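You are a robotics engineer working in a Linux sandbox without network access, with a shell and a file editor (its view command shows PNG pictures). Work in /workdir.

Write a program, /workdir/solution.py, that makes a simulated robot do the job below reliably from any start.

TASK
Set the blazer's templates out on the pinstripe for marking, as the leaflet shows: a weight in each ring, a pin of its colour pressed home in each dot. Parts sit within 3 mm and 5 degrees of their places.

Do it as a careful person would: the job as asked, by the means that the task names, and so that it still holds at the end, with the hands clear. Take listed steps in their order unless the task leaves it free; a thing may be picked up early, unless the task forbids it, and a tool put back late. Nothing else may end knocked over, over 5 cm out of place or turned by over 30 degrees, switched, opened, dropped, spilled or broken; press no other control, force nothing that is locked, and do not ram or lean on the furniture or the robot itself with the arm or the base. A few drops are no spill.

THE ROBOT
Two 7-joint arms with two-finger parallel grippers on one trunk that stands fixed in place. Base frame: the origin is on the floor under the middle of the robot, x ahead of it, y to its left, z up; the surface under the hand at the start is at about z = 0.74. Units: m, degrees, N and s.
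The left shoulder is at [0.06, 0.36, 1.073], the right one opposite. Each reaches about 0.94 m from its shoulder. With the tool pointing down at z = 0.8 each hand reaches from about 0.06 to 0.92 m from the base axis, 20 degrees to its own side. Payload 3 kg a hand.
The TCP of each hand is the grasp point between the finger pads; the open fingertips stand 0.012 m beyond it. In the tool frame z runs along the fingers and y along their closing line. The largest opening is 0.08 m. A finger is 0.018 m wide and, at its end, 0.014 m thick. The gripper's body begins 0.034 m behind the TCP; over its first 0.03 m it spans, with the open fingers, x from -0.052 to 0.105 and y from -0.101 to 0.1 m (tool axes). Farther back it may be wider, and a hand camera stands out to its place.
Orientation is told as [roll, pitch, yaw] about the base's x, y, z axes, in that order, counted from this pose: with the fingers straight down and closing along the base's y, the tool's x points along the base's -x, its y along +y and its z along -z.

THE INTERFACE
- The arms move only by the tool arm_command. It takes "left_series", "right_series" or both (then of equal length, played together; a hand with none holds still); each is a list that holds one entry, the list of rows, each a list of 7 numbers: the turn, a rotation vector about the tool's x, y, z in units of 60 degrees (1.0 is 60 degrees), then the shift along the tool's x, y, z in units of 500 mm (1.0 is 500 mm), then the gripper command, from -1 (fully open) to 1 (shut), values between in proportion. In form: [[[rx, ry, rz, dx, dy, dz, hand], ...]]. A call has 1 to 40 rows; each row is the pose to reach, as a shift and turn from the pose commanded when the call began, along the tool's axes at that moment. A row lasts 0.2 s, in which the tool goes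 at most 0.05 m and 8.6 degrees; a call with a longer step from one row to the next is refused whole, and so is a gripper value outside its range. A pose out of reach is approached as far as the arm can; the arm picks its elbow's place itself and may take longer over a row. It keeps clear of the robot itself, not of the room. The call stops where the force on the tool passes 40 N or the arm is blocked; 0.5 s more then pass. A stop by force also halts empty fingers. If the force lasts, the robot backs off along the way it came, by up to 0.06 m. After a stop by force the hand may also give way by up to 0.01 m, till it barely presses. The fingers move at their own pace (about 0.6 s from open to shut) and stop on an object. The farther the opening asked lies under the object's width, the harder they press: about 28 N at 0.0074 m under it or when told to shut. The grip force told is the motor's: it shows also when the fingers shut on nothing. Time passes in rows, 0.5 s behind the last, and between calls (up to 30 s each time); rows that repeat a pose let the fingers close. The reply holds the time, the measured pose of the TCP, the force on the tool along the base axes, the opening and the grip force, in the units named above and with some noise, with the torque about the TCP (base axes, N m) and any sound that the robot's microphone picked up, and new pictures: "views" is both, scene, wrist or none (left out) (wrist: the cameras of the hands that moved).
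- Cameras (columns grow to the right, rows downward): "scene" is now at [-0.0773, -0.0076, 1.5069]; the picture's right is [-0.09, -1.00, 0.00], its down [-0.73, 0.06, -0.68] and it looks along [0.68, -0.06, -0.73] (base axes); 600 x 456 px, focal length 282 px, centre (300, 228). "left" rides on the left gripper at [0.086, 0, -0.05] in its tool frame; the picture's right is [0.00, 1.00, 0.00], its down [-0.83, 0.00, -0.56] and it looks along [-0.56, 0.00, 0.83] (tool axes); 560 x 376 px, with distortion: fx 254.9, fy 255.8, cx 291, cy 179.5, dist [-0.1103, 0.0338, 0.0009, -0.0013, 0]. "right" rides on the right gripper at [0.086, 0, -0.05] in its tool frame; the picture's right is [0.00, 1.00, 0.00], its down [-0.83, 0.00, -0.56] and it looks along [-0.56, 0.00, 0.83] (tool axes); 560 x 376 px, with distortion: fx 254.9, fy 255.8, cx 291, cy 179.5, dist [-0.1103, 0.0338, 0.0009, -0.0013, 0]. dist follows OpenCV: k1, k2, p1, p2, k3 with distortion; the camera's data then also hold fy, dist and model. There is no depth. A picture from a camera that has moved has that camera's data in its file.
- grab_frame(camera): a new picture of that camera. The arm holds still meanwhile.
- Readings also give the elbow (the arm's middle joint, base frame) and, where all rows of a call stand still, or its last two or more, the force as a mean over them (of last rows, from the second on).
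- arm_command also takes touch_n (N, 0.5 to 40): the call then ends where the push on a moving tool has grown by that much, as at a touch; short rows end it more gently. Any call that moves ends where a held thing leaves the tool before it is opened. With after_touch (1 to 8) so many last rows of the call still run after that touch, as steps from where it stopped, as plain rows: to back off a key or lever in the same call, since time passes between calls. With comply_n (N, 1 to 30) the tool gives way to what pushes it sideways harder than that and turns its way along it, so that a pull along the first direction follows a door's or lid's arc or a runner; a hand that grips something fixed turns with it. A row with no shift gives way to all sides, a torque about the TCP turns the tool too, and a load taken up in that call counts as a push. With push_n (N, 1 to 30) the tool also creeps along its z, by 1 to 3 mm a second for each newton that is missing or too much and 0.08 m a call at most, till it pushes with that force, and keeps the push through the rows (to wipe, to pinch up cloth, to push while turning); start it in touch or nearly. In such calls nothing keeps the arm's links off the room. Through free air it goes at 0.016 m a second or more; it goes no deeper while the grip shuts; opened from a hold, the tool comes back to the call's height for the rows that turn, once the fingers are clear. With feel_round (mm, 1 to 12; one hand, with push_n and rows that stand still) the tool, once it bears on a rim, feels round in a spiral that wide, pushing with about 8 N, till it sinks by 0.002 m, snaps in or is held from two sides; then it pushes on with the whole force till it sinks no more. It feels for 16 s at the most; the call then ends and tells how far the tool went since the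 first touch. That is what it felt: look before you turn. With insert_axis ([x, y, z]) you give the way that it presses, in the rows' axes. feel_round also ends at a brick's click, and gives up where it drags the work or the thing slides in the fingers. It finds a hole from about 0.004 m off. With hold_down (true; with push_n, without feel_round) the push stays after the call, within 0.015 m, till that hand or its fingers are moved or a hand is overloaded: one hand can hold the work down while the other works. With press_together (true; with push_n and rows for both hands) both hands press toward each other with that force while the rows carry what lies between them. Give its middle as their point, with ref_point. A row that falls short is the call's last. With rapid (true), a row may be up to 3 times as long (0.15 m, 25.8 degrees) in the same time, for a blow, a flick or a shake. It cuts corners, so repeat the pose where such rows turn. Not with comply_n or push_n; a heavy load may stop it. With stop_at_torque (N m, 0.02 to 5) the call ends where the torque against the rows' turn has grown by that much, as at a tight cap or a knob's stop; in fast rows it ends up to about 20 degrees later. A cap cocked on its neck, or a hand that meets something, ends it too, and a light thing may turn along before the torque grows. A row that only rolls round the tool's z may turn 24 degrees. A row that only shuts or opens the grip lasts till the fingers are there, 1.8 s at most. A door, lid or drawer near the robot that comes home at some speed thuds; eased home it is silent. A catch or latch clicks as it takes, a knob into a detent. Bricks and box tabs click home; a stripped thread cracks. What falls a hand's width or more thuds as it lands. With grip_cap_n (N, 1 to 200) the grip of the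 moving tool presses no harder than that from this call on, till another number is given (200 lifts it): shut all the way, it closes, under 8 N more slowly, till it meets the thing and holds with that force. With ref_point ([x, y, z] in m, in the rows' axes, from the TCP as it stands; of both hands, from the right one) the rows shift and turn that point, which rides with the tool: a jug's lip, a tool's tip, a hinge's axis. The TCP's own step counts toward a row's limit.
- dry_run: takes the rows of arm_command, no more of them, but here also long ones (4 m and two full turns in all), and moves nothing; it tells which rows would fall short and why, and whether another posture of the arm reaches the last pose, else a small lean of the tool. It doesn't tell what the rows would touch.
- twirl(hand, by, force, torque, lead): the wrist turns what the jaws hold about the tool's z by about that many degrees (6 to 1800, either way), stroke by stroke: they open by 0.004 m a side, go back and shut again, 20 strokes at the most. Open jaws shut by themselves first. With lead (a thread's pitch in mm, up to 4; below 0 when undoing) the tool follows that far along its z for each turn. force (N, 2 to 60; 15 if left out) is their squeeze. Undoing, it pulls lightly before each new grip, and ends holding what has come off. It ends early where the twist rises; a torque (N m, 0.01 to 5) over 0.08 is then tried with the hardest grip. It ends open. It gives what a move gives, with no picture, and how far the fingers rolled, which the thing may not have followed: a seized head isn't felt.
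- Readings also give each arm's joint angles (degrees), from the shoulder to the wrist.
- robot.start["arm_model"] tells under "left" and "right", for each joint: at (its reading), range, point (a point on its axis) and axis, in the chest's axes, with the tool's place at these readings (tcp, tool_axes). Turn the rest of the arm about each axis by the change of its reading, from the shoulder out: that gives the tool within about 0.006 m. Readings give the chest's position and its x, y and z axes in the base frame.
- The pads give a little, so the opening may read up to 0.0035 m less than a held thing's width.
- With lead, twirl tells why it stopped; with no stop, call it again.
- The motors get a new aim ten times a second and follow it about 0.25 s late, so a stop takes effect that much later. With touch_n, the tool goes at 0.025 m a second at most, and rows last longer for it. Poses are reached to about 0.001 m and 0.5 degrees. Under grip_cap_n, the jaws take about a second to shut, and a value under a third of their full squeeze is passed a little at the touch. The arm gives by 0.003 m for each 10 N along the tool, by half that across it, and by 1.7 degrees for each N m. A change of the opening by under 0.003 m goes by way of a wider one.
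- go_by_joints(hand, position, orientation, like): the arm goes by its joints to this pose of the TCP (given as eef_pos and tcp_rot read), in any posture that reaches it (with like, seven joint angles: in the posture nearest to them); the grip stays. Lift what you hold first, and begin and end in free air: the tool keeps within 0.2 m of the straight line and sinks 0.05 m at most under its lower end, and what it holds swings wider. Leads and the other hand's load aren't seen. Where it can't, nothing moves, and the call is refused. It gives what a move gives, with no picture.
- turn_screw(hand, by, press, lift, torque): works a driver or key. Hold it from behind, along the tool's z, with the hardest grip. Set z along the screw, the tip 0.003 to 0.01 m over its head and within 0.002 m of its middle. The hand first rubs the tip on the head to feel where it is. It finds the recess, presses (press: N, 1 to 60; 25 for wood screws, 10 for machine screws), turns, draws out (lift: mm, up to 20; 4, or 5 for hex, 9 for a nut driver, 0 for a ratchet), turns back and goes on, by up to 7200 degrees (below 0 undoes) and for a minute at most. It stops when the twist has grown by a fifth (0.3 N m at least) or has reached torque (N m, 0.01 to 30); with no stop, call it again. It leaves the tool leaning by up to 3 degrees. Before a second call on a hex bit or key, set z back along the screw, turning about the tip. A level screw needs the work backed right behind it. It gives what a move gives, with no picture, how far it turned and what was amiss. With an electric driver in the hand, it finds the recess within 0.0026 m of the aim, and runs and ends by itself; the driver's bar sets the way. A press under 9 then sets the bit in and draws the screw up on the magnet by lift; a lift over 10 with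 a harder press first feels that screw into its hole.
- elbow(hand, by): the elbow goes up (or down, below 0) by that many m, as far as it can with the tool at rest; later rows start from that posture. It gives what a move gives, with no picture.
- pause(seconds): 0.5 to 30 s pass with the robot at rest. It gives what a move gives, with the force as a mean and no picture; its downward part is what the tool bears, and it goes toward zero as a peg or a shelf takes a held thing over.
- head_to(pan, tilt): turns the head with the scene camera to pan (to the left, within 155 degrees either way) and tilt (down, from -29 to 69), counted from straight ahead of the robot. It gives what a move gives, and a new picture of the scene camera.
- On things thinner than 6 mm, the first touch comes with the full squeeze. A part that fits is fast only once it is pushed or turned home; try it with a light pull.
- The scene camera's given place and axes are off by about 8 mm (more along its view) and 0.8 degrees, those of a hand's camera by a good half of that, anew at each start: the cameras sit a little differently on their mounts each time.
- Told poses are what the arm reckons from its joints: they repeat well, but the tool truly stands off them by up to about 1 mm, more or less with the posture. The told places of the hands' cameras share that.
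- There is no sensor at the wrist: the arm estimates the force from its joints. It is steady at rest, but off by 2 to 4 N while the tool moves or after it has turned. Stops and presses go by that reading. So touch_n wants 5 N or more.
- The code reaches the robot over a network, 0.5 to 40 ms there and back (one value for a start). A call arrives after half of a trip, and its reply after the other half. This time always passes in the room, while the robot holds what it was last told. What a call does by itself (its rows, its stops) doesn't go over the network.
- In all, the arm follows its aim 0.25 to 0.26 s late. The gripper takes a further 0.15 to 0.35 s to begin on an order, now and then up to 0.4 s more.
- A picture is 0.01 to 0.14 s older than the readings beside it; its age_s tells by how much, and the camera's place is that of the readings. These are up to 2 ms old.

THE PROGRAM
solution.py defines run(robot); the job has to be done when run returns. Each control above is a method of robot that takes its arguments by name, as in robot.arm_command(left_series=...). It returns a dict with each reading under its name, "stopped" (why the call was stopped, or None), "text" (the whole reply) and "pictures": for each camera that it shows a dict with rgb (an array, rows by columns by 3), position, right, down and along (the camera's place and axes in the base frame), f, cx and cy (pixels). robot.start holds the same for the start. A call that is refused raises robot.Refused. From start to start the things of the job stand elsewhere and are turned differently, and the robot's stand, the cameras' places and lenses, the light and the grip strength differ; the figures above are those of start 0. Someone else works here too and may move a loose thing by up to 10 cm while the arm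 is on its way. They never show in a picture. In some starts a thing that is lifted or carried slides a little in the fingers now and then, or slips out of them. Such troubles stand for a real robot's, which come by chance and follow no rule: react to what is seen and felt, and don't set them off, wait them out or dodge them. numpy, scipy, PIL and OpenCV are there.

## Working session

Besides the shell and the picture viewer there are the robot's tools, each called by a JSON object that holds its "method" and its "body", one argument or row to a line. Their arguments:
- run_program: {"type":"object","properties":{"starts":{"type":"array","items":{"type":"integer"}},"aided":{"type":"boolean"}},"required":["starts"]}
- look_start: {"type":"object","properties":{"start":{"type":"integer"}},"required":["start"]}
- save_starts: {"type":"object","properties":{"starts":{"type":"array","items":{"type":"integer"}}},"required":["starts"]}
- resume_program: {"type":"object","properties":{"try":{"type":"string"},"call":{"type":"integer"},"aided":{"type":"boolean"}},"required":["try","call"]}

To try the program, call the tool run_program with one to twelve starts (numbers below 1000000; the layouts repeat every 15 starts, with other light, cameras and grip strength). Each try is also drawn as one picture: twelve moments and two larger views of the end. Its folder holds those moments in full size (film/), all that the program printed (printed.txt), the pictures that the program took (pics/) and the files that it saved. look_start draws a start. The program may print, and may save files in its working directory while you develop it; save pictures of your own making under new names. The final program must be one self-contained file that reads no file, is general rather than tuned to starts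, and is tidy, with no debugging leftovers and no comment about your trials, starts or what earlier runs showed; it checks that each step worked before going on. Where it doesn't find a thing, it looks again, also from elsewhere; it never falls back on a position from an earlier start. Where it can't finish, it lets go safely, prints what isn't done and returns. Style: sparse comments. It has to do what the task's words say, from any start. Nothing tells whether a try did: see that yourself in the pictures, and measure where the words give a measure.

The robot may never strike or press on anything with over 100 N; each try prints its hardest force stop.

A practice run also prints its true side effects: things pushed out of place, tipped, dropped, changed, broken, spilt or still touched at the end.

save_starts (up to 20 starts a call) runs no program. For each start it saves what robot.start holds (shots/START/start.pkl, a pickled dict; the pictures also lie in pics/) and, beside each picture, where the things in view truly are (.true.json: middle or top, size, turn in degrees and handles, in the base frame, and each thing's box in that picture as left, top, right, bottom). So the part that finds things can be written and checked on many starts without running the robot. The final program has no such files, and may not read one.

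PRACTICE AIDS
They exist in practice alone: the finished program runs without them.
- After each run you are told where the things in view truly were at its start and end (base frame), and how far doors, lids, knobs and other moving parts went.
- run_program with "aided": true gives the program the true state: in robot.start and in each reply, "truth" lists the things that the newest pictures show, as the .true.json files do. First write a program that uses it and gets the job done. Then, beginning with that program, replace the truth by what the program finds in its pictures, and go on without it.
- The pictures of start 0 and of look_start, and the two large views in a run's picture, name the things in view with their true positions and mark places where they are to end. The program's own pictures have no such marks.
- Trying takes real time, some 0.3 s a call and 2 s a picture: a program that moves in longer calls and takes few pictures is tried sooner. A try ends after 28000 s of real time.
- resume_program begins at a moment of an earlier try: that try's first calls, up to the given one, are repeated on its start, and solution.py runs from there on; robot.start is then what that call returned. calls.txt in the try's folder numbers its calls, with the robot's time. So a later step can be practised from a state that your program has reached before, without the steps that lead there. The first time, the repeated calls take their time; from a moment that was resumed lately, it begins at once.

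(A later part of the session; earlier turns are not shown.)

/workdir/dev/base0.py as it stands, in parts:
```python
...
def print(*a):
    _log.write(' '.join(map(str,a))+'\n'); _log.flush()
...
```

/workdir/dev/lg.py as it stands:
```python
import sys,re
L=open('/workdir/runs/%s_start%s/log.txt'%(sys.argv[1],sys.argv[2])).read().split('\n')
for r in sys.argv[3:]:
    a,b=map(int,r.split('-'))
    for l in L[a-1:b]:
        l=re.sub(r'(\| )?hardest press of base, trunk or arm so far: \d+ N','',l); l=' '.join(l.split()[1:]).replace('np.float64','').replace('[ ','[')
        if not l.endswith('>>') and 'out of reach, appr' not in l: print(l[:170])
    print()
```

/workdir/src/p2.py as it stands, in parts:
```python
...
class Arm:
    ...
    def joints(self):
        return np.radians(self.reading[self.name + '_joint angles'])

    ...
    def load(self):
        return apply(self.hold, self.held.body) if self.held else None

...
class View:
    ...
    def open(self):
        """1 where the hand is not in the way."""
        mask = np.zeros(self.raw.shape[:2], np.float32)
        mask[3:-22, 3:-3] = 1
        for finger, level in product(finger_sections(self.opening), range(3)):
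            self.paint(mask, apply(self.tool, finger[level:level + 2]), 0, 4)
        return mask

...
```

```bash
cd /workdir && python dev/lg.py 023 77 85-106; cat src/chaos.py src/dbg.py dev/state.py; ls runs | tail -30
```

```text
c358 v100 grasp blue left cost 1.2 room 26.0 w 24 yaw 1 lean 0 True
c361 v101 hover share 0.93 [-0.4 0.43 0. ] @[445 0 746] t89 ERR [0. -0.1 -0. ] y1 t90
c365 v101 gripped 0.0111 [-0.7 -0.5 0.2] [0.29 -0.14 0.18]
c377 v103 offer share 0.94 [0.28 0. 7.65] [-2.22 -0.95 9. ] [0. -0.76 -0.05] @[493 -11 824] t48 ERR [-0.8 -2.2 0.8] y31 t48
c380 v103 taken 0.0111 [-2.5 0.7 0.7]
c387 v104 in hand blue share 0.72 [-0.38 0. 24.84] [-0.96 -0.09 24.15] turn [-0.02 -0.07 -0. ] @[702 -205 786] t0 ERR [-0.2 -1.2 2.2] t1
c394 v104 >> heard: snap
c396 v104 push 12:3 10:3 7:4 6:7 5:9 2:8 2:12 2:18 [0.26 -0.27] [-5.1 0.3 18.1]
c403 v106 sits blue pin in the flap 2 share 1.00 [-0.33 0.03 -1.1 ] tilt 0.0 yaw -0.0 @[702 -205 765] t0 ERR [-0.2 1. -0.5] t1
c403 v106 ===== blue pin in the cuff
c408 v108 study 1.0 @[896 -425 746] t90 ERR [-1.5 0.9 -0.1] y-1 t90
c408 v108 needle ((1.2383146514418821), (0.007278004976300169)) @[896 -425 746] t90 ERR [-1.5 0.9 -0.1] y-1 t90
c409 v108 grasp blue right cost 12.1 room 9.3 w 50 yaw 20 lean 18 False
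c412 v109 hover share 1.00 [0.32 0.17 0. ] @[897 -425 746] t90 ERR [-1.3 1.1 -0.1] y-0 t90
c416 v109 gripped 0.0377 [-0.3 -0.6 -2. ] [0.22 -0.5 -0.07]
c419 v109 >> stopped in row 3 (right hand): the held thing left the tool; the commanded pose is now the measured one
c419 v109 SETBACK (chaos) blue [830. -342. 812.]
c420 v109 SETBACK Setback: the right arm was stopped: dropped.
c424 v109 SETBACK While clearing up: the right arm finds no clear way.
c428 v109 SETBACK While clearing up: the right arm finds no clear way.
c428 v109 SETBACK While clearing up: the right arm finds no clear way.
c428 v109 ===== red pin in the collar


# ---- practice only: lets loads fall on purpose, to rehearse the recovery
_play = Arm.play; _drops = {}; _rng = np.random.default_rng()
def _chaos(self, poses, rest=0, **o):
    kind = type(self.held).__name__
    if self.held and not o and len(poses) > 6 and length(poses[-1][:2, 3] - self.aim[:2, 3]) > 0.04 and _drops.get(kind, 0) < 2 and _rng.random() < (0.12 if kind == 'Pin' else 0.4):
        _drops[kind] = _drops.get(kind, 0) + 1
        k = _rng.integers(3, len(poses) + 1); steps = [inverse(self.aim) @ p for p in poses[:k]]
        rows = [np.r_[np.degrees(turn_of(s[:3, :3])) / 60, s[:3, 3] / 0.5, 1 if i < k - 3 else -0.5].tolist() for i, s in enumerate(steps)]
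        self.reading = self.robot.arm_command(**{self.name + '_series': [rows]}); self.aim = poses[k - 1]
        dbg('SETBACK (chaos)', self.held.name, (self.aim[:3, 3] * 1e3).round())
        _play(self, segment(self.aim, shifted(self.aim, 0.02 * UP)), 4)
        return 'dropped'
    return _play(self, poses, rest, **o)
Arm.play = _chaos

# ---- dev only
import pickle as _pk, time as _tm
np.set_printoptions(suppress=True, linewidth=200, precision=2)
_S = {'n': 0, 'log': None, 'truth': None, 'time': 0, 'calls': 0}
def dbg(*a):
    if _S['log'] is None: return print(*a)
    _S['log'].write('%5.0f c%d v%d ' % (_S['time'], _S['calls'], _S['n']) + ' '.join(map(str, a)) + '\n'); _S['log'].flush()
def keep(view, picture):
    if _S['log'] is None: return
    _S['n'] += 1; a = view.arm; view.n = _S['n']
    pic = dict(picture); pic['rgb'] = cv2.imencode('.png', picture['rgb'])[1]
    _pk.dump(dict(pic=pic, name=a.name, told=view.told, opening=view.opening, mount=a.mount, offset=a.offset, gain=a.gain, truth=_S['truth'], q=a.joints), open('v%03d.pkl' % _S['n'], 'wb'))
def jlog(kind, arm, pose, like):
    if _S['log'] is None: return
    e = (arm.pose - pose)[:3, 3] * 1e3; w = np.degrees(turn_of(arm.pose[:3, :3] @ pose[:3, :3].T))
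    with open('joints.txt', 'a') as f: f.write(' '.join([kind, arm.name, '%.1f' % _S['time'], str(_S['calls'])] + ['%.2f' % x for x in [*e, *w, *np.degrees(arm.joints), *np.degrees(like), *pose[:3, 3] * 1e3]]) + '\n')
    if abs(arm.joints - like).max() > 0.15: dbg('POSTURE', np.degrees(arm.joints).round(), np.degrees(like).round())
def say(*a): dbg("SETBACK", *a)
def told(th, pose=None):
    if pose is not None: th = copy(th); th.pose = pose
    if isinstance(th,Template): ol=th.pattern.outline; c=apply(th.pose,[*(ol.min(0)+ol.max(0))/2,0.0105]); y=heading(th.pose[:3,0])
    elif isinstance(th,Weight): c=apply(th.pose,0.015*UP); y=None
    else: c=apply(th.pose,0.005*UP); y=None if th.standing else heading(-th.pose[:3,2])-90
    T = [t for t in (_S['truth'] or []) if th.name in t['name']]
    o = '@%s t%.0f' % ((c * 1e3).round().astype(int), tilt(th.pose))
    if not T: return o
    t = min(T, key=lambda t: length(np.array(t['centre']) - c))
    return o + ' ERR %s%s t%s' % (((c - np.array(t['centre'])) * 1e3).round(1), '' if y is None else ' y%.0f' % wrap(y - t['yaw']), t['tilt'])
def show(sc):
    dbg('scene', len(sc.things), len(sc.fixtures), ' '.join('%s%s' % (t.name[:3], (t.position[:2] * 1e3).round().astype(int)) for t in sc.things))
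class _Proxy:
    def __init__(s, r): s._r = r; s.start = r.start; s.Refused = r.Refused
    def __getattr__(s, k):
        f = getattr(s._r, k)
        def g(**kw):
            r = f(**kw); _S['calls'] += 1
            _S['time'] = r.get('time', _S['time'])
            if r.get('truth'): _S['truth'] = r['truth']
            odd = [l for l in r['text'].split('\n') if not l.startswith(('left_', 'right_', 'time', 'chest', 'head', 'stops so', 'taken', 'hardest press')) and 'joints allow' not in l]
            if odd: dbg('   >>', ' | '.join(odd)[:230])
            return r
        return g
_run = run
def run(robot):
    _S['log'] = open('log.txt', 'w'); _S['truth'] = robot.start.get('truth')
    _pk.dump({k: v for k, v in robot.start.items()}, open('start.pkl', 'wb'))
    t = _tm.process_time()
    try:
        _run(_Proxy(robot))
    except Exception:
        import traceback; dbg('CRASH', traceback.format_exc()[-1200:]); raise SystemError from None
    dbg('cpu', round(_tm.process_time() - t))
from t5 import *
import re
def job_at(run,start,lo=None,hi=None):
    """the job with the scene as the views lo..hi show it"""
    d='/workdir/runs/%s_start%s'%(run,start); r,arms,V,T=load(d); L=open(d+'/log.txt').read().split('\n')
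    c=np.mean([np.array(re.findall(r'\[([^\]]*)\]',l)[2].split(),float)/1e3 for l in L if ' cal ' in l],0)
    n0=int([l for l in L if ' scene ' in l][0].split()[2][1:]); D=S.dbg; S.dbg=lambda *a:0
    sc=Scene(frame(c,euler(yaw=-90))); sc.find_furniture([v for v in V if v.n in (1,7) or 12<v.n<=n0])
    sc.find_things([v for v in V if (lo or 1)<=v.n<=(hi or n0)]); S.dbg=D
    j=Job(r); j.arms=[arms['right'],arms['left']]; j.scene=sc; j.stages=leaflet_stages(sc); j.steps=sum(j.stages,[])
    for a in j.arms:
        a.home[:2, 3] = 0.41, np.clip(a.side * 0.5, sc.low[1] + 0.19, sc.high[1] - 0.12); put(a,a.home)
    for st in j.steps:
        for t in sc.named(st.name):
            if length(t.position-st.goal[:3,3])<0.005: st.thing=t
    j.V={v.n:v for v in V}
    return j
def near(j,*p): return min(j.scene.things,key=lambda t:length(t.position[:2]-np.array(p)/1e3))
021_start106
021_start107
021_start108
021_start109
021_start110
021_start111
022_start112
022_start113
022_start114
022_start115
022_start116
022_start117
022_start118
022_start119
022_start120
022_start121
022_start122
022_start124
023_start113
023_start71
023_start72
023_start73
023_start74
023_start75
023_start76
023_start77
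023_start78
023_start79
023_start80
023_start81
```

```bash
cd /workdir && tail -8 runs/023_start77/joints.txt | cut -c1-200; grep -n '' runs/023_start77/joints.txt | awk '$4>=410 && $4<=426' | cut -c1-220; sed -n 415,428p runs/023_start77/calls.txt | cut -c1-200; cat dev/t5.py; ls runs/023_start77 | grep -v '^v'
```

```text
R right 1031.5 637 65.67 -76.83 -1.59 2.37 -2.15 -10.78 -7.60 66.40 4.40 53.70 6.20 44.40 -31.40 -7.60 66.40 4.40 53.70 6.20 44.40 -31.40 829.82 -342.41 832.09
R right 1032.2 638 65.67 -76.83 -1.59 2.37 -2.15 -10.78 -7.60 66.40 4.40 53.70 6.20 44.40 -31.40 -7.60 66.40 4.40 53.70 6.20 44.40 -31.40 829.82 -342.41 832.09
R left 1032.9 639 0.21 0.46 -0.18 0.10 -0.00 -0.00 -20.50 -25.30 0.40 155.70 0.00 49.60 -20.20 -20.50 -25.30 0.40 155.70 0.00 49.60 -20.20 410.00 488.27 999.97
R left 1033.6 640 0.21 0.46 -0.18 0.10 -0.00 -0.00 -20.50 -25.30 0.40 155.70 0.00 49.60 -20.20 -20.50 -25.30 0.40 155.70 0.00 49.60 -20.20 410.00 488.27 999.97
R right 1035.0 641 65.67 -76.83 -1.59 2.37 -2.15 -10.78 -7.60 66.40 4.40 53.70 6.20 44.40 -31.40 -7.60 66.40 4.40 53.70 6.20 44.40 -31.40 829.82 -342.41 832.09
R right 1035.7 642 65.67 -76.83 -1.59 2.37 -2.15 -10.78 -7.60 66.40 4.40 53.70 6.20 44.40 -31.40 -7.60 66.40 4.40 53.70 6.20 44.40 -31.40 829.82 -342.41 832.09
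R left 1036.5 643 0.21 0.46 -0.18 0.10 -0.00 -0.00 -20.50 -25.30 0.40 155.70 0.00 49.60 -20.20 -20.50 -25.30 0.40 155.70 0.00 49.60 -20.20 410.00 488.27 999.97
R left 1037.2 644 0.21 0.46 -0.18 0.10 -0.00 -0.00 -20.50 -25.30 0.40 155.70 0.00 49.60 -20.20 -20.50 -25.30 0.40 155.70 0.00 49.60 -20.20 410.00 488.27 999.97
408:J right 788.4 410 -0.04 0.56 0.17 0.06 0.13 -0.23 -7.50 68.30 4.00 51.50 6.10 44.40 -30.40 -6.40 68.25 1.79 51.37 8.84 44.52 -31.68 898.23 -424.10 821.83
409:R right 789.6 411 -0.05 0.37 -0.07 0.05 0.13 -0.23 -7.50 71.40 4.10 49.10 6.00 43.70 -30.60 -7.50 71.40 4.10 49.10 6.00 43.70 -30.60 898.24 -424.10 800.37
410:R right 790.4 412 0.05 0.37 0.03 0.05 0.13 -0.23 -7.50 71.30 4.10 49.10 6.00 43.70 -30.60 -7.50 71.30 4.10 49.10 6.00 43.70 -30.60 898.24 -424.10 800.37
411:R right 791.1 413 0.05 0.37 0.03 0.05 0.13 -0.23 -7.50 71.30 4.10 49.10 6.00 43.70 -30.60 -7.50 71.30 4.10 49.10 6.00 43.70 -30.60 898.24 -424.10 800.37
412:R right 793.4 414 -0.58 0.05 -0.07 0.05 0.13 -0.23 -7.40 76.20 4.20 44.80 5.90 43.20 -30.80 -7.40 76.20 4.20 44.80 5.90 43.20 -30.80 898.46 -423.98 769.37
413:R right 795.8 415 -0.48 -0.47 -0.01 0.05 0.13 -0.23 -7.30 79.40 4.20 41.00 5.80 43.80 -30.70 -7.30 79.40 4.20 41.00 5.80 43.80 -30.70 898.97 -423.97 755.42
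414:R right 797.7 416 -0.18 -0.47 -0.11 0.05 0.13 -0.23 -7.20 79.70 4.10 40.40 5.80 44.10 -30.70 -7.20 79.70 4.10 40.40 5.80 44.10 -30.70 898.97 -423.97 755.42
415:R right 800.8 417 0.12 -0.57 -0.21 0.05 0.13 -0.23 -7.50 73.10 4.20 47.20 5.90 43.90 -30.50 -7.50 73.10 4.20 47.20 5.90 43.90 -30.50 898.97 -423.97 791.42
416:R right 802.2 418 0.12 -0.27 -0.49 -0.03 0.09 -0.26 -7.60 70.00 4.20 49.80 5.90 44.30 -30.40 -7.60 70.00 4.20 49.80 5.90 44.30 -30.40 898.97 -423.97 813.09
417:R right 804.7 420 65.67 -76.83 -1.69 2.37 -2.15 -10.78 -7.60 66.40 4.40 53.70 6.20 44.40 -31.40 -7.60 66.40 4.40 53.70 6.20 44.40 -31.40 829.82 -342.41 832.09
418:R left 805.4 421 0.21 0.46 -0.18 0.10 -0.00 -0.00 -20.50 -25.30 0.40 155.70 0.00 49.60 -20.20 -20.50 -25.30 0.40 155.70 0.00 49.60 -20.20 410.00 488.27 999.97
419:R left 806.2 422 0.21 0.46 -0.18 0.10 -0.00 -0.00 -20.50 -25.30 0.40 155.70 0.00 49.60 -20.20 -20.50 -25.30 0.40 155.70 0.00 49.60 -20.20 410.00 488.27 999.97
420:R right 807.1 423 65.67 -76.83 -1.59 2.37 -2.15 -10.78 -7.60 66.40 4.40 53.70 6.20 44.40 -31.40 -7.60 66.40 4.40 53.70 6.20 44.40 -31.40 829.82 -342.41 832.09
421:R right 807.8 424 65.67 -76.83 -1.59 2.37 -2.15 -10.78 -7.60 66.40 4.40 53.70 6.20 44.40 -31.40 -7.60 66.40 4.40 53.70 6.20 44.40 -31.40 829.82 -342.41 832.09
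422:R right 809.4 425 65.67 -76.83 -1.59 2.37 -2.15 -10.78 -7.60 66.40 4.40 53.70 6.20 44.40 -31.40 -7.60 66.40 4.40 53.70 6.20 44.40 -31.40 829.82 -342.41 832.09
423:R right 810.1 426 65.67 -76.83 -1.59 2.37 -2.15 -10.78 -7.60 66.40 4.40 53.70 6.20 44.40 -31.40 -7.60 66.40 4.40 53.70 6.20 44.40 -31.40 829.82 -342.41 832.09
415 795.8 s arm_command
416 797.7 s arm_command
417 800.8 s arm_command
418 802.2 s arm_command
419 803.2 s arm_command
420 804.7 s arm_command
421 805.4 s arm_command
422 806.2 s arm_command
423 807.1 s arm_command
424 807.8 s arm_command
425 809.4 s arm_command
426 810.1 s arm_command
427 810.8 s arm_command
428 811.5 s arm_command
from load import *
import time
def put(a,pose):
    a.reading=dict(a.reading); a.reading[a.name+'_joint angles']=np.degrees(a.chain.posture(pose)); a.aim=pose
def job_of(k):
    r,arms,V,T,b=prep(k); d=S.dbg; S.dbg=lambda *a:0
    f='/workdir/dev/sc%d.pkl'%k
    if os.path.exists(f): sc=pickle.load(open(f,'rb'))
    else:
        V=[v for v in V if v.n not in (1,12)]
        sc=Scene(b); sc.find_furniture([v for v in V if v.camera[2,3]>1.0]); sc.find_things(V)
        for t in sc.things: t.traces=None
        pickle.dump(sc,open(f,'wb'))
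    S.dbg=d
    j=Job(r); j.arms=[arms['right'],arms['left']]; j.scene=sc; j.stages=leaflet_stages(sc); j.steps=sum(j.stages,[])
    for a in j.arms:
        a.home[:2, 3] = 0.41, np.clip(a.side * 0.5, sc.low[1] + 0.19, sc.high[1] - 0.12); put(a,a.home)
    return j
if __name__=='__main__':
  for k in map(int,sys.argv[1:]) if sys.argv[1:] else sorted(FOLD):
    j=job_of(k); sc=j.scene; print('==',k,len(sc.things)); S.dbg=lambda *a:0
    for st in j.steps:
        p=min([t for t in j.loose() if t.name==st.name],key=lambda t:length(t.position-st.goal[:3,3])); p.sure=True
        for o in j.in_the_way(st,p): o.pose=lying(np.array([.4,0,sc.table+.006]),0)
        t=time.time()
        try:
            g=j.choose_grasp(p,st); t=time.time()-t
            sk=abs(90-np.degrees(np.arccos(g.pose[:3,1]@p.pose[:3,2])))
            if g.cost>10.5 or not (g.ready or isinstance(p,Pin)): print('  ',p.name,p.position[:2],g.arm.name,'cost %.1f room %.1f w %.0f skew %.0f lean %.0f'%(g.cost,g.room*1e3,g.width*1e3,sk,180-tilt(g.pose)),g.ready,g.felt,'%.0fs'%t)
        except Setback: print('  NONE',p.name,p.position,'%.0fs'%(time.time()-t))
        p.pose=st.goal; st.thing=p
calls.txt
film
film.png
joints.txt
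log.txt
pics
printed.txt
solution.py
start.pkl
```

```bash
cd /workdir && python dev/lg.py 023 81 60-135 | cut -c1-170
```

```text
c246 v67 ===== review
c252 v70 sits flap template 3 share 0.99 [-0.2 -0.07 0.08] tilt 0.2 yaw -0.1 @[662 -152 769] t0 ERR [0.3 -0.8 0.6] y-0 t0
c258 v73 sits collar template 3 share 1.00 [0.53 0.23 -0.04] tilt 1.0 yaw 0.2 @[662 47 768] t1 ERR [0.2 -1. 0.5] y0 t0
c258 v73 sits lapel template 2 share 0.97 [-0.04 0.25 0.39] tilt 0.5 yaw -0.2 @[559 -125 769] t0 ERR [0.3 -0.8 1. ] y-0 t0
c258 v73 sits cuff template 2 share 0.95 [0.23 0.3 0.32] tilt 0.2 yaw 0.2 @[558 74 769] t0 ERR [0.3 -0.7 0.8] y0 t0
c258 v73 ===== blue pin in the flap
c266 v75 study 1.0 @[713 -436 746] t90 ERR [0.5 -0.6 0.4] y-0 t90
c266 v75 needle ((1.7136521085782248), (0.022501592992371755)) @[713 -436 746] t90 ERR [0.5 -0.6 0.4] y-0 t90
c267 v75 grasp blue right cost 1.5 room 26.0 w 24 yaw -32 lean 0 True
c270 v76 hover share 0.97 [-0.31 0.49 0. ] @[713 -435 747] t89 ERR [0.2 -0.1 0.5] y0 t90
c274 v76 gripped 0.0114 [0.9 0.9 -0.7] [0.14 -0.36 0.32]
c281 v76 >> heard: thud
c281 v76 SETBACK (chaos) blue [469. -29. 821.]
c282 v76 SETBACK Setback: the right arm was stopped: dropped.
c307 v86 scene 12 12 fla[662 -144] col[664 49] lap[550 -135] cuf[558 71] wei[780 -6] wei[768 202] wei[732 345] wei[891 247] red[702 -64] red[748 -2] red[763 -393] blu[578
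c307 v86 ===== blue pin in the cuff
c314 v88 study 1.0 @[581 -538 746] t90 ERR [0.1 -1.4 0.1] y0 t90
c314 v88 needle ((1.143239111837345), (0.058298513796370924)) @[581 -538 746] t90 ERR [0.1 -1.4 0.1] y0 t90
c315 v88 grasp blue right cost 11.4 room 4.2 w 31 yaw -76 lean 10 False
c318 v89 hover share 1.00 [-0.01 0.58 0. ] @[581 -538 746] t89 ERR [0. -0.9 0.3] y0 t90
c322 v89 gripped 0.0118 [1.7 -0.4 2.4] [0.18 0.05 -0.53]
c334 v90 ===== blue pin in the cuff
c342 v92 study 1.0 @[400 0 746] t90 ERR [0.4 -0.8 0.1] y-0 t90
c342 v92 needle ((1.555378784603267), (0.02544260034550265)) @[400 0 746] t90 ERR [0.4 -0.8 0.1] y-0 t90
c343 v92 grasp blue right cost 1.2 room 26.0 w 24 yaw 3 lean 0 True
c346 v93 hover share 0.95 [0.02 -0.19 0. ] @[400 0 746] t89 ERR [0.4 -1. 0.2] y0 t90
c350 v93 gripped 0.0116 [0.2 -2.1 -2.3] [-0.49 -0.47 -0.22]
c362 v95 offer share 0.90 [-0.49 0. 7.09] [0.61 -0.31 7.08] [-0. -1.82 0.58] @[445 8 823] t47 ERR [0.6 0.8 0.2] y-31 t50
c365 v95 taken 0.011 [-0.5 -2.1 -1.4]
c373 v96 in hand blue share 0.68 [0.4 0. 25.56] [0.27 -0.59 25.4 ] turn [-0.27 -0.34 0. ] @[562 29 786] t0 ERR [-0.5 -0.5 0.4] t3
c381 v96 >> heard: snap
c383 v96 push 12:-2 9:1 7:1 5:3 4:5 1:5 -1:6 -1:12 -1:16 [-0.12 -0.03] [-9.8 0.5 18.9]
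c390 v98 sits blue pin in the cuff 2 share 1.00 [-0.37 0.06 -1.57] tilt 0.0 yaw 0.0 @[562 29 764] t0 ERR [0.1 -0.1 -0.5] t0
c390 v98 ===== red pin in the collar
c397 v100 study 1.0 @[747 3 746] t90 ERR [0.2 0.1 0.3] y-180 t90
c397 v100 needle ((1.5184939537624909), (0.0)) @[747 3 746] t90 ERR [0.2 0.1 0.3] y-180 t90
c400 v100 grasp red right cost 8.8 room 5.3 w 50 yaw 10 lean 0 False
c404 v101 hover share 1.00 [-0.16 0.03 0. ] @[747 3 746] t91 ERR [0.1 0.2 0.1] y179 t90
c408 v101 gripped 0.0378 [1.2 0.8 1.2] [-0.11 -0.05 0.6 ]
c423 v102 ===== red pin in the collar
c431 v104 study 1.0 @[385 0 746] t90 ERR [-0. -0.3 0.2] y-180 t90
c431 v104 needle ((1.1693540472804496), (0.0)) @[385 0 746] t90 ERR [-0. -0.3 0.2] y-180 t90
c432 v104 grasp red right cost 1.6 room 23.7 w 24 yaw -180 lean 0 True
c435 v105 hover share 0.00 [0. 0. 0.] @[385 0 746] t90 ERR [-53. -64.3 0.2] y-8 t90
c435 v105 SETBACK Setback: the red pin is no longer where it was.
c448 v109 POSTURE [14. -3. 13. 137. 11. 64. 21.] [27. -3. 0. 137. 10. 64. 21.]
c460 v115 scene 12 12 fla[662 -144] col[664 49] lap[550 -135] cuf[558 71] blu[562 29] wei[780 -6] wei[769 202] wei[732 344] wei[891 247] red[443 65] red[702 -64] red[764 
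c460 v115 ===== red pin in the lapel
c465 v117 study 1.0 @[438 64 747] t88 ERR [-0.2 0.1 0.6] y0 t90
c465 v117 needle ((1.4119763216874242), (0.031750256899023326)) @[438 64 747] t88 ERR [-0.2 0.1 0.6] y0 t90
c466 v117 grasp red left cost 2.3 room 4.3 w 24 yaw -172 lean 0 True
c469 v118 hover share 0.90 [0.07 -0.34 0. ] @[438 64 746] t89 ERR [-0.2 -0.1 0.4] y-1 t90
c473 v118 gripped 0.011 [1.2 -0.1 1.5] [0.52 -0.14 0.13]
c483 v120 offer share 0.92 [-0.53 0. 7.99] [-0.44 -0.44 8.51] [-0. -2.26 0.1 ] @[444 -9 823] t46 ERR [-0.4 -0.5 0.4] y28 t48
c486 v120 taken 0.011 [-1.5 -0.5 1.2]
c494 v121 in hand red share 1.00 [-0.04 0. 24.54] [-0.24 -0.12 24.32] turn [0.03 -0.34 -0. ] @[540 -59 786] t0 ERR [0.1 -0.5 0.5] t2
c502 v121 >> heard: snap
c504 v121 push 11:-0 10:2 7:2 6:6 4:8 1:7 -0:9 -0:14 -0:19 [0.47 0.61] [-5.4 -4.6 16.7]
c511 v123 sits red pin in the lapel 2 share 1.00 [-0.06 0.07 -1.05] tilt 0.0 yaw -0.0 @[540 -59 765] t0 ERR [0.1 -0.2 -0. ] t0
c511 v123 ===== red pin in the lapel
c516 v125 study 0.925 @[702 -64 765] t1 ERR [0.2 -0.7 0.3] t0
c516 v125 needle None @[702 -64 765] t1 ERR [0.2 -0.7 0.3] t0
c517 v125 grasp red right cost 2.0 room 7.8 w 28 yaw 10 lean 1 True
c519 v126 hover share 0.93 [-0.17 -0.15 0. ] @[702 -64 765] t1 ERR [0. -0.8 0.3] t0
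c523 v126 gripped 0.0113 [0. 1.6 -0.7] [0.72 0.15 -0.04]
c529 v127 in hand red share 0.67 [0.66 0. 20.97] [0.08 -0.21 20.28] turn [0.07 -0.09 0. ] @[545 -97 787] t0 ERR [-0.4 -1.5 2.1] t5
c536 v127 >> heard: snap
c539 v127 push 11:-1 9:0 7:1 6:4 4:5 1:4 0:8 0:15 0:20 [0.35 0.26] [-7.2 -2.1 21.6]
c546 v129 sits red pin in the lapel 2 share 1.00 [-0.14 0.2 -0.79] tilt 0.0 yaw 0.0 @[544 -98 765] t0 ERR [0.3 -0.1 0.2] t0
c546 v129 ===== blue pin in the flap
c546 v129 SETBACK Setback: nothing was found for the blue pin in the flap.
c570 v138 POSTURE [22. -3. 12. 136. 13. 64. 27.] [34. -2. 0. 136. 12. 64. 27.]
c571 v139 scene 12 12 fla[662 -144] col[664 49] lap[550 -135] cuf[558 71] blu[562 29] red[540 -59] red[544 -98] wei[769 202] wei[779 -7] wei[891 247] wei[733 345] red[763
c571 v139 ===== red pin in the collar
c580 v142 study 0.9333333333333333 @[764 -398 746] t90 ERR [-0.3 -1.6 0.3] y-0 t90
c580 v142 needle ((2.2604880223358803), (0.03629314245754142)) @[764 -398 746] t90 ERR [-0.3 -1.6 0.3] y-0 t90
```

```bash
cd /workdir && cat > /tmp/tr.py <<'E'
import pickle,sys,glob
d='runs/'+sys.argv[1]; last=None
for f in sorted(glob.glob(d+'/v*.pkl')):
    v=pickle.load(open(f,'rb')); n=int(f[-7:-4])
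    if int(sys.argv[3])<=n<=int(sys.argv[4]):
        print(n,v['name'],[(t['name'],[round(c*1e3) for c in t['centre']],t['tilt']) for t in v['truth'] if sys.argv[2] in t['name']])
E
python /tmp/tr.py 023_start81 blue 75 88; python /tmp/tr.py 023_start81 blue 186 198; cat runs/023_start81/printed.txt | tail; python dev/lg.py 023 71 98-112 | cut -c1-170; python /tmp/tr.py 023_start71 red 115 127
```

```text
75 right [('blue marking pin', [713, -435, 746], 90), ('blue marking pin', [581, -537, 746], 90)]
76 right [('blue marking pin', [713, -435, 746], 90), ('blue marking pin', [581, -537, 746], 90)]
77 right [('blue marking pin', [135, -14, 146], 90), ('blue marking pin', [581, -537, 746], 90)]
78 right [('blue marking pin', [135, -14, 146], 90), ('blue marking pin', [581, -537, 746], 90)]
79 right [('blue marking pin', [135, -14, 146], 90), ('blue marking pin', [581, -537, 746], 90)]
80 right [('blue marking pin', [135, -14, 146], 90), ('blue marking pin', [581, -537, 746], 90)]
81 right [('blue marking pin', [135, -14, 146], 90), ('blue marking pin', [581, -537, 746], 90)]
82 left [('blue marking pin', [581, -537, 746], 90)]
83 left [('blue marking pin', [581, -537, 746], 90)]
84 left [('blue marking pin', [581, -537, 746], 90)]
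85 left [('blue marking pin', [581, -537, 746], 90)]
86 left [('blue marking pin', [581, -537, 746], 90)]
87 right [('blue marking pin', [581, -537, 746], 90)]
88 right [('blue marking pin', [581, -537, 746], 90)]
186 left [('blue marking pin', [562, 29, 765], 0)]
187 left [('blue marking pin', [562, 29, 765], 0)]
188 left [('blue marking pin', [562, 29, 765], 0)]
189 right [('blue marking pin', [562, 29, 765], 0)]
190 right [('blue marking pin', [562, 29, 765], 0)]
191 right [('blue marking pin', [562, 29, 765], 0)]
192 right [('blue marking pin', [562, 29, 765], 0)]
193 right [('blue marking pin', [562, 29, 765], 0)]
194 left [('blue marking pin', [562, 29, 765], 0)]
195 left [('blue marking pin', [562, 29, 765], 0)]
196 left [('blue marking pin', [562, 29, 765], 0)]
197 left [('blue marking pin', [562, 29, 765], 0)]
198 left [('blue marking pin', [562, 29, 765], 0)]
Not done: blue pin in the flap, weight on the flap, weight on the collar, weight on the lapel, weight on the cuff.
c425 v111 push 11:0 9:1 7:4 5:6 4:8 1:7 0:11 0:17 [0.19 0.4 ] [-7.8 3.9 18.3]
c432 v113 sits blue pin in the cuff 2 share 1.00 [-0.15 0.08 -0.71] tilt 0.0 yaw -0.0 @[562 79 765] t0 ERR [-0.2 -0. -0. ] t0
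c432 v113 ===== red pin in the collar
c439 v115 study 1.0 @[517 -224 746] t90 ERR [0.6 -0.5 -0.3] y-180 t90
c439 v115 needle ((1.7050809020053954), (0.03886797219158775)) @[517 -224 746] t90 ERR [0.6 -0.5 -0.3] y-180 t90
c440 v115 grasp red right cost 6.1 room 1.1 w 25 yaw 1 lean 0 True
c443 v116 hover share 0.97 [0.1 0.12 0. ] @[517 -224 746] t89 ERR [0.7 -0.3 -0.1] y-179 t90
c447 v116 gripped 0.0118 [-1.4 -0.1 -1.5] [0.13 -0.19 -0.15]
c451 v116 SETBACK (chaos) red [478. -112. 828.]
c452 v116 >> heard: thud
c452 v116 SETBACK Setback: the right arm was stopped: dropped.
c477 v126 scene 12 12 fla[662 -94] col[664 100] lap[551 -85] cuf[557 120] blu[562 79] wei[770 52] wei[788 195] wei[779 303] wei[878 312] red[709 -321] red[728 -113] blu[7
c477 v126 ===== red pin in the lapel
c484 v128 study 0.9493670886075949 @[730 -118 746] t88 ERR [0.3 -1. 0.2] y-1 t90
c484 v128 needle ((1.2386629877040198), (0.0457122631800147)) @[730 -118 746] t88 ERR [0.3 -1. 0.2] y-1 t90

115 right [('red marking pin', [730, -117, 746], 90), ('red marking pin', [708, -316, 746], 90), ('red marking pin', [516, -224, 746], 90)]
116 right [('red marking pin', [708, -316, 746], 90), ('red marking pin', [516, -224, 746], 90)]
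117 right [('red marking pin', [730, -117, 746], 90), ('red marking pin', [708, -316, 746], 90), ('red marking pin', [159, -342, 6], 90)]
118 right [('red marking pin', [730, -117, 746], 90), ('red marking pin', [708, -316, 746], 90), ('red marking pin', [159, -342, 6], 90)]
119 right [('red marking pin', [730, -117, 746], 90), ('red marking pin', [708, -316, 746], 90), ('red marking pin', [159, -342, 6], 90)]
120 right [('red marking pin', [730, -117, 746], 90), ('red marking pin', [708, -316, 746], 90), ('red marking pin', [159, -342, 6], 90)]
121 right [('red marking pin', [708, -316, 746], 90), ('red marking pin', [159, -342, 6], 90)]
122 left [('red marking pin', [708, -316, 746], 90), ('red marking pin', [159, -342, 6], 90)]
123 left [('red marking pin', [730, -117, 746], 90), ('red marking pin', [708, -316, 746], 90), ('red marking pin', [159, -342, 6], 90)]
124 left [('red marking pin', [708, -316, 746], 90), ('red marking pin', [159, -342, 6], 90)]
125 left [('red marking pin', [708, -316, 746], 90), ('red marking pin', [159, -342, 6], 90)]
126 left [('red marking pin', [708, -316, 746], 90), ('red marking pin', [159, -342, 6], 90)]
127 right [('red marking pin', [730, -117, 746], 90), ('red marking pin', [708, -316, 746], 90), ('red marking pin', [159, -342, 6], 90)]
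```

View /workdir/runs/023_start81/film.png

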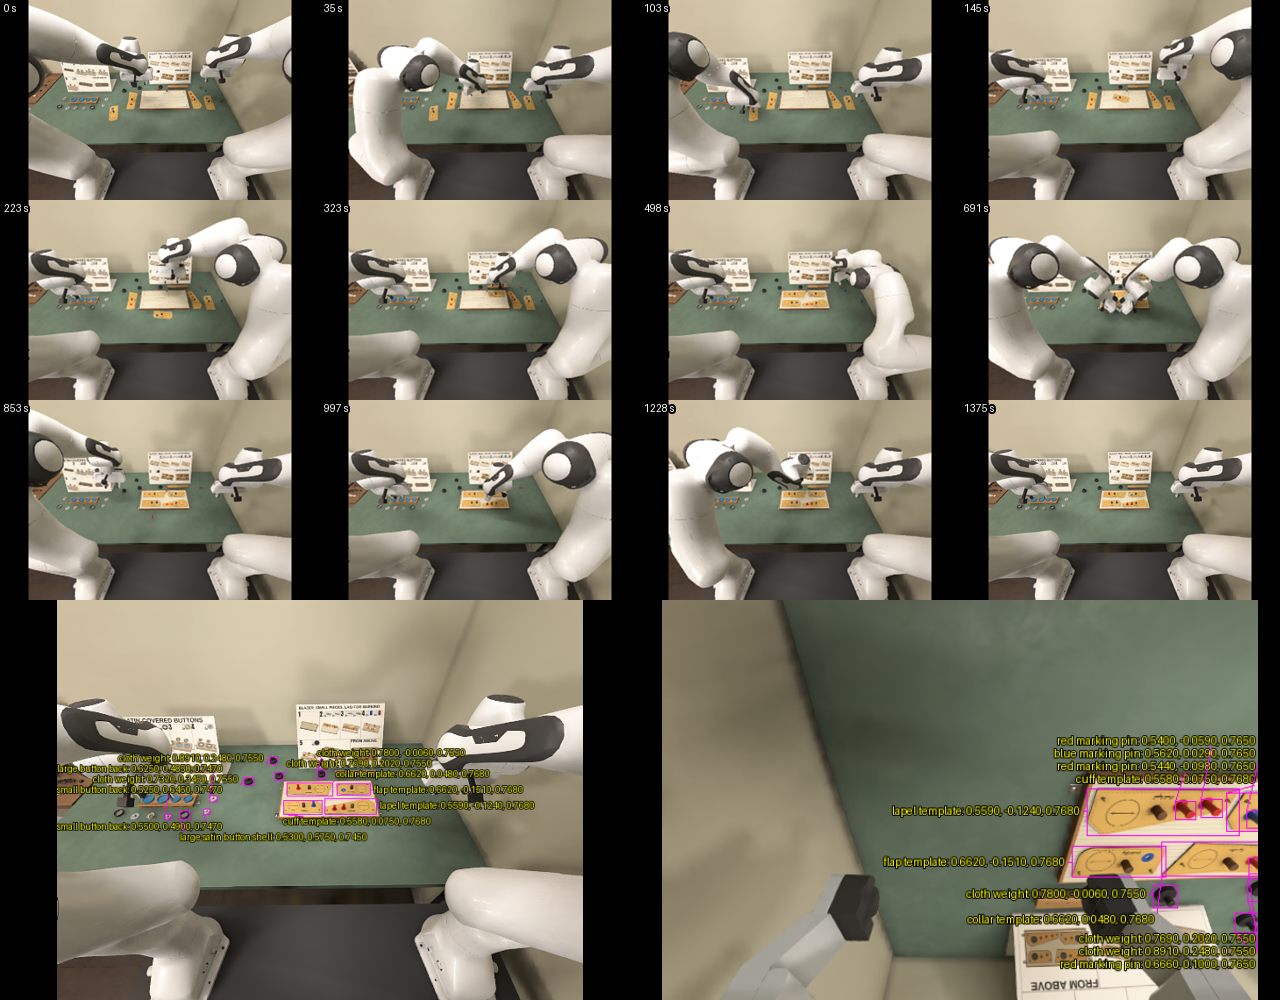

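```bash
cd /workdir && cat > dev/rolls.py <<'E'
import pickle,sys,glob,re,os,numpy as np
np.set_printoptions(suppress=True)
for d in sorted(glob.glob('runs/0[12]*_start*')):
    if not os.path.exists(d+'/log.txt') or not os.path.exists(d+'/joints.txt'): continue
    L=open(d+'/log.txt').read().split('\n'); J=[l.split() for l in open(d+'/joints.txt')]
    name=None; prev=[]
    for i,l in enumerate(L):
        w=l.split()
        if len(w)<5: continue
        if w[3]=='grasp': name=w[4]; stage='carry' if 'True' in l else 'aside'
        if w[3]=='taken': stage='taker'
        if w[3]=='scene': prev=[(n,np.array(p.split(),float)) for n,p in re.findall(r'(blu|red)\[([^\]]*)\]',l)]
        if name in('red','blue') and ('(chaos)' in l or ('Setback' in l and 'left the tool' in l)):
            c=int(w[1][1:])
            if '(chaos)' in l: p=np.array(re.findall(r'\[([^\]]*)\]',l)[0].split(),float); k='chaos'
            else:
                arm='right' if 'right arm' in l else 'left'; r=[j for j in J if j[1]==arm and int(j[3])>c]
                if not r or len(r[0])<27: continue
                p=np.array(r[0][-3:],float); k='real'
            nx=[m for m in L[i:] if ' scene ' in m]
            if not nx: continue
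            new=[np.array(q.split(),float) for n,q in re.findall(r'(blu|red)\[([^\]]*)\]',nx[0]) if n==name[:3]]
            goals=[np.array(re.findall(r'@\[([^\]]*)\]',m)[0].split(),float)[:2] for m in L[:i] if ' sits ' in m and 'pin' in m]
            new=[q for q in new if all(np.linalg.norm(q-o)>12 for n,o in prev) and all(np.linalg.norm(q-g)>8 for g in goals)]
            print(d[5:],k,stage,p.round(),'->',[(q.astype(int).tolist(),int(np.linalg.norm(q-p[:2]))) for q in new])
E
python dev/rolls.py
```

```text
013_start19 real aside [424. 124. 820.] -> [([568, 323], 245)]
013_start19 real aside [ 887. -400.  820.] -> [([798, -376], 92)]
017_start30 real aside [622. -49. 821.] -> [([699, -188], 159)]
017_start35 real aside [717.  21. 820.] -> []
017_start37 real carry [ 590. -372.  849.] -> [([536, -472], 113)]
017_start37 real taker [ 535. -156.  819.] -> []
018_start32 chaos taker [590. -67. 817.] -> [([368, -101], 224)]
018_start32 chaos carry [ 595. -249.  831.] -> [([609, -312], 64)]
018_start34 chaos aside [ 664. -316.  949.] -> [([612, -464], 156)]
018_start34 chaos taker [ 519. -131.  819.] -> [([501, -121], 20)]
018_start45 chaos carry [ 698. -243.  799.] -> [([742, -319], 87)]
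018_start48 chaos aside [590.  79. 811.] -> [([620, 75], 30)]
018_start48 chaos taker [467.  -3. 832.] -> [([386, 40], 91)]
018_start50 chaos carry [ 620. -224.  827.] -> [([436, -591], 410)]
018_start55 chaos aside [704. -41. 814.] -> [([731, -135], 97)]
019_start57 chaos carry [ 595. -152.  818.] -> [([600, -159], 8)]
019_start57 chaos aside [724. 204. 812.] -> [([746, 227], 31)]
019_start58 real carry [ 601. -362.  813.] -> [([695, -401], 101)]
019_start58 chaos carry [ 463. -352.  796.] -> [([488, -381], 38)]
019_start59 chaos taker [621. -43. 817.] -> [([602, -29], 23)]
019_start60 real carry [416.   2. 807.] -> [([429, 22], 24)]
019_start61 chaos aside [395.   1. 811.] -> [([403, 1], 8)]
019_start61 chaos taker [649. 136. 817.] -> [([625, 112], 33)]
019_start63 chaos aside [575.  85. 811.] -> [([620, 78], 45)]
019_start63 real carry [418.  63. 807.] -> [([420, 96], 33)]
019_start63 chaos taker [591.  74. 820.] -> [([622, 42], 44)]
019_start63 real carry [418.   0. 807.] -> [([437, 80], 82)]
019_start65 chaos aside [504.   5. 812.] -> [([547, -10], 45)]
019_start65 chaos taker [493. -33. 831.] -> [([455, -86], 65)]
019_start66 chaos taker [608.  77. 832.] -> [([624, 70], 17)]
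019_start66 chaos carry [ 700. -295.  826.] -> [([638, -265], 68)]
019_start67 chaos carry [ 584. -496.  792.] -> []
019_start68 chaos aside [ 668. -176.  866.] -> [([830, -269], 186)]
021_start101 real aside [404.  -0. 820.] -> [([373, -3], 31)]
021_start105 real aside [375.   0. 820.] -> [([398, -11], 25)]
021_start108 real aside [377. 120. 773.] -> [([396, 118], 18)]
022_start119 real aside [ 581. -134.  814.] -> [([674, -176], 102)]
022_start119 real carry [ 685. -319.  796.] -> [([657, -376], 63)]
022_start119 real aside [403. -61. 792.] -> [([432, -125], 70)]
022_start121 real taker [508.  30. 841.] -> [([486, -78], 110)]
022_start124 real carry [412.   5. 803.] -> [([338, 7], 74)]
023_start113 real aside [387.   6. 864.] -> [([486, -5], 99)]
023_start113 real carry [ 719. -323.  811.] -> [([729, -395], 72)]
023_start71 chaos taker [505.  -3. 832.] -> [([468, -41], 53)]
023_start71 chaos carry [ 478. -112.  828.] -> []
023_start72 chaos taker [482.   9. 837.] -> [([468, 43], 36)]
023_start72 chaos aside [532. 107. 812.] -> [([662, 196], 157)]
023_start72 real carry [445.  60. 825.] -> [([389, 14], 72)]
023_start74 chaos taker [499.  49. 835.] -> [([480, -76], 126)]
023_start75 chaos carry [ 539. -124.  820.] -> [([618, -154], 84)]
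023_start75 real aside [395.  -1. 820.] -> [([390, -19], 18)]
023_start75 chaos aside [469. -34. 811.] -> [([416, -23], 54)]
023_start76 chaos aside [757. -99. 811.] -> [([734, -70], 37)]
023_start76 chaos carry [ 536. -108.  862.] -> [([534, -133], 25)]
023_start78 chaos carry [445.  -0. 825.] -> [([440, -35], 35)]
023_start78 chaos carry [434.  10. 819.] -> [([487, 98], 102)]
023_start78 real aside [387.   9. 820.] -> [([427, 34], 46)]
023_start80 chaos carry [ 623. -201.  865.] -> [([626, -236], 35)]
023_start80 chaos taker [479.   2. 840.] -> [([460, 85], 85)]
023_start80 real aside [ 500. -113.  804.] -> [([567, -168], 86)]
023_start81 chaos carry [469. -29. 821.] -> []
```

```bash
cd /workdir && grep -n -i -B3 -A2 'force' runs/023_start76/log.txt runs/023_start113/log.txt | cut -c1-260 | head -50; grep 'weight on the lapel' runs/023_start113/log.txt | cut -c1-200; python dev/lg.py 023 113 186-225 | cut -c1-180
```

```text
runs/023_start76/log.txt-181- 1492 c804 v176 ===== weight on the lapel
runs/023_start76/log.txt-182- 1495 c805 v176 grasp weight left cost 1.8 room 17.2 w 40 yaw -50 lean 0 True 
runs/023_start76/log.txt-183- 1501 c808 v177 hover share 1.00 [ 1.   -1.57  0.  ] @[788 213 752] t0 ERR [ 0.9 -1.3 -3.1] t0
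runs/023_start76/log.txt:184: 1508 c812 v177    >> stopped in row 1 (left hand): the force on the tool passed its limit at 40 N (the readings are from after the stop); the commanded pose is now the measured one
runs/023_start76/log.txt-185- 1510 c814 v177 gripped 0.0153 [-2.1  1.1 -1.4] [-0.17 -0.19  3.06]
runs/023_start76/log.txt-186- 1518 c818 v177 SETBACK (chaos) weight [746. 133. 844.]
--
runs/023_start113/log.txt-186- 1534 c832 v201 ===== weight on the lapel
runs/023_start113/log.txt-187- 1538 c833 v201 grasp weight right cost 1.8 room 11.8 w 40 yaw -0 lean 0 True 
runs/023_start113/log.txt-188- 1542 c835 v202 hover share 0.88 [ 1.07 -0.04  0.  ] @[698 -31 773] t0 ERR [ 1.5  0.  -3.1] t0
runs/023_start113/log.txt:189: 1549 c839 v202    >> stopped in row 1 (right hand): the force on the tool passed its limit at 40 N (the readings are from after the stop); the commanded pose is now the measured one
runs/023_start113/log.txt-190- 1551 c841 v202 gripped 0.0156 [-0.3 -1.6 -0.9] [-0.11 -0.01  1.93]
runs/023_start113/log.txt-191- 1560 c847 v203 in hand weight share 1.00 [-0.11  0.   28.93] [ 0.    0.03 27.08] turn [ 0.05  0.04 -0.  ] @[ 558 -183  798] t0 ERR [ 1.7 -0.8 -1.2] t0
 1534 c832 v201 ===== weight on the lapel
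 1574 c856 v205 sits weight on the lapel 2 share 0.84 [-0.96 -1.55  0.  ] tilt 0.0 yaw 0.0 @[ 556 -182  776] t0 ERR [ 0.2  0.  -0.1] t0
 1822 c992 v236 sits weight on the lapel 3 share 0.69 [-0.72 -1.61  0.  ] tilt 0.0 yaw 0.0 @[ 556 -182  776] t0 ERR [ 0.1 -0.2 -0.1] t0
c832 v201 ===== weight on the lapel
c833 v201 grasp weight right cost 1.8 room 11.8 w 40 yaw -0 lean 0 True
c835 v202 hover share 0.88 [1.07 -0.04 0. ] @[698 -31 773] t0 ERR [1.5 0. -3.1] t0
c839 v202 >> stopped in row 1 (right hand): the force on the tool passed its limit at 40 N (the readings are from after the stop); the commanded pose is now the measured 
c841 v202 gripped 0.0156 [-0.3 -1.6 -0.9] [-0.11 -0.01 1.93]
c847 v203 in hand weight share 1.00 [-0.11 0. 28.93] [0. 0.03 27.08] turn [0.05 0.04 -0. ] @[558 -183 798] t0 ERR [1.7 -0.8 -1.2] t0
c850 v203 laid 0.0 [0.3 -1.2 -0.9] [0.28 0.21 0.05]
c856 v205 sits weight on the lapel 2 share 0.84 [-0.96 -1.55 0. ] tilt 0.0 yaw 0.0 @[556 -182 776] t0 ERR [0.2 0. -0.1] t0
c856 v205 ===== weight on the cuff
c857 v205 grasp weight left cost 1.6 room 24.8 w 40 yaw -0 lean 0 True
c860 v206 hover share 0.92 [0.23 -0.04 0. ] @[768 160 755] t0 ERR [-0. 0. -0.1] t0
c864 v206 gripped 0.0154 [0.9 1.2 0.3] [-0.18 -0.06 -0.03]
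c871 v207 in hand weight share 1.00 [-0.18 0. 26.97] [-0.31 0.03 26.99] turn [0.09 -0.04 0. ] @[562 114 796] t0 ERR [0.4 -0.1 -0.2] t0
c874 v207 laid 0.0 [-0.4 -0.1 -3.2] [-0.28 0.42 0.38]
c880 v209 sits weight on the cuff 2 share 0.98 [-0.75 -0.62 0. ] tilt 0.0 yaw 0.0 @[561 115 776] t0 ERR [0.3 -0.4 -0.1] t0
c880 v209 ===== weight on the flap
c890 v212 study 0.8780487804878049 @[782 81 755] t0 ERR [0.1 -0.2 -0.1] t0
c890 v212 needle None @[782 81 755] t0 ERR [0.1 -0.2 -0.1] t0
c892 v212 grasp weight left cost 5.5 room 13.0 w 40 yaw 10 lean 0 False
c896 v213 hover share 0.81 [0.21 0.05 0. ] @[782 81 755] t0 ERR [0.3 -0.1 -0.1] t0
c900 v213 gripped 0.0151 [-1.1 0.6 0.1] [0.01 0.43 0.17]
c909 v213 ===== weight on the flap
c917 v216 study 0.9629629629629629 @[390 0 755] t0 ERR [-0.5 0.7 -0.1] t0
c917 v216 needle None @[390 0 755] t0 ERR [-0.5 0.7 -0.1] t0
c918 v216 grasp weight right cost 1.4 room 26.0 w 40 yaw -0 lean 0 True
c921 v217 hover share 0.88 [0.21 -0.14 0. ] @[390 0 755] t0 ERR [-0.3 0.5 -0.1] t0
c925 v217 gripped 0.0156 [0.6 -1. 0.1] [-0.26 0.19 -0.17]
c931 v218 in hand weight share 0.87 [-0.17 0. 26.83] [-0.26 0.03 26.71] turn [0.01 -0.03 -0. ] @[659 -187 796] t0 ERR [-0.2 0.1 0.2] t0
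c934 v218 laid 0.0 [-0.9 0.9 -0.9] [0.22 0.22 0.02]
c940 v220 sits weight on the flap 2 share 0.71 [0.56 -0.03 0. ] tilt 0.0 yaw 0.0 @[659 -187 776] t0 ERR [-0.1 -0.4 -0.1] t0
c940 v220 ===== weight on the collar
c950 v223 study 0.8690476190476191 @[788 255 755] t0 ERR [0.1 -0.4 -0.1] t0
c950 v223 needle None @[788 255 755] t0 ERR [0.1 -0.4 -0.1] t0
c951 v223 grasp weight left cost 1.9 room 26.0 w 40 yaw -10 lean 0 True
c954 v224 hover share 0.96 [0.24 0.13 0. ] @[788 255 755] t0 ERR [0.3 -0.3 -0.1] t0
c958 v224 gripped 0.0151 [-0.9 -0.9 -1.2] [-0.33 -0.42 0.07]
c964 v225 in hand weight share 0.93 [-0.3 0. 27.07] [-0.41 0.01 26.73] turn [0.07 -0.03 0. ] @[661 2 796] t0 ERR [-0.1 -0.4 0.3] t0
c967 v225 laid 0.0 [-0.4 1.1 -0.9] [0.31 -0.43 0.34]
c973 v227 sits weight on the collar 2 share 0.95 [0.44 -0.17 0. ] tilt 0.0 yaw 0.0 @[661 1 776] t0 ERR [-0.2 -0.6 -0.1] t0
c973 v227 ===== review
```

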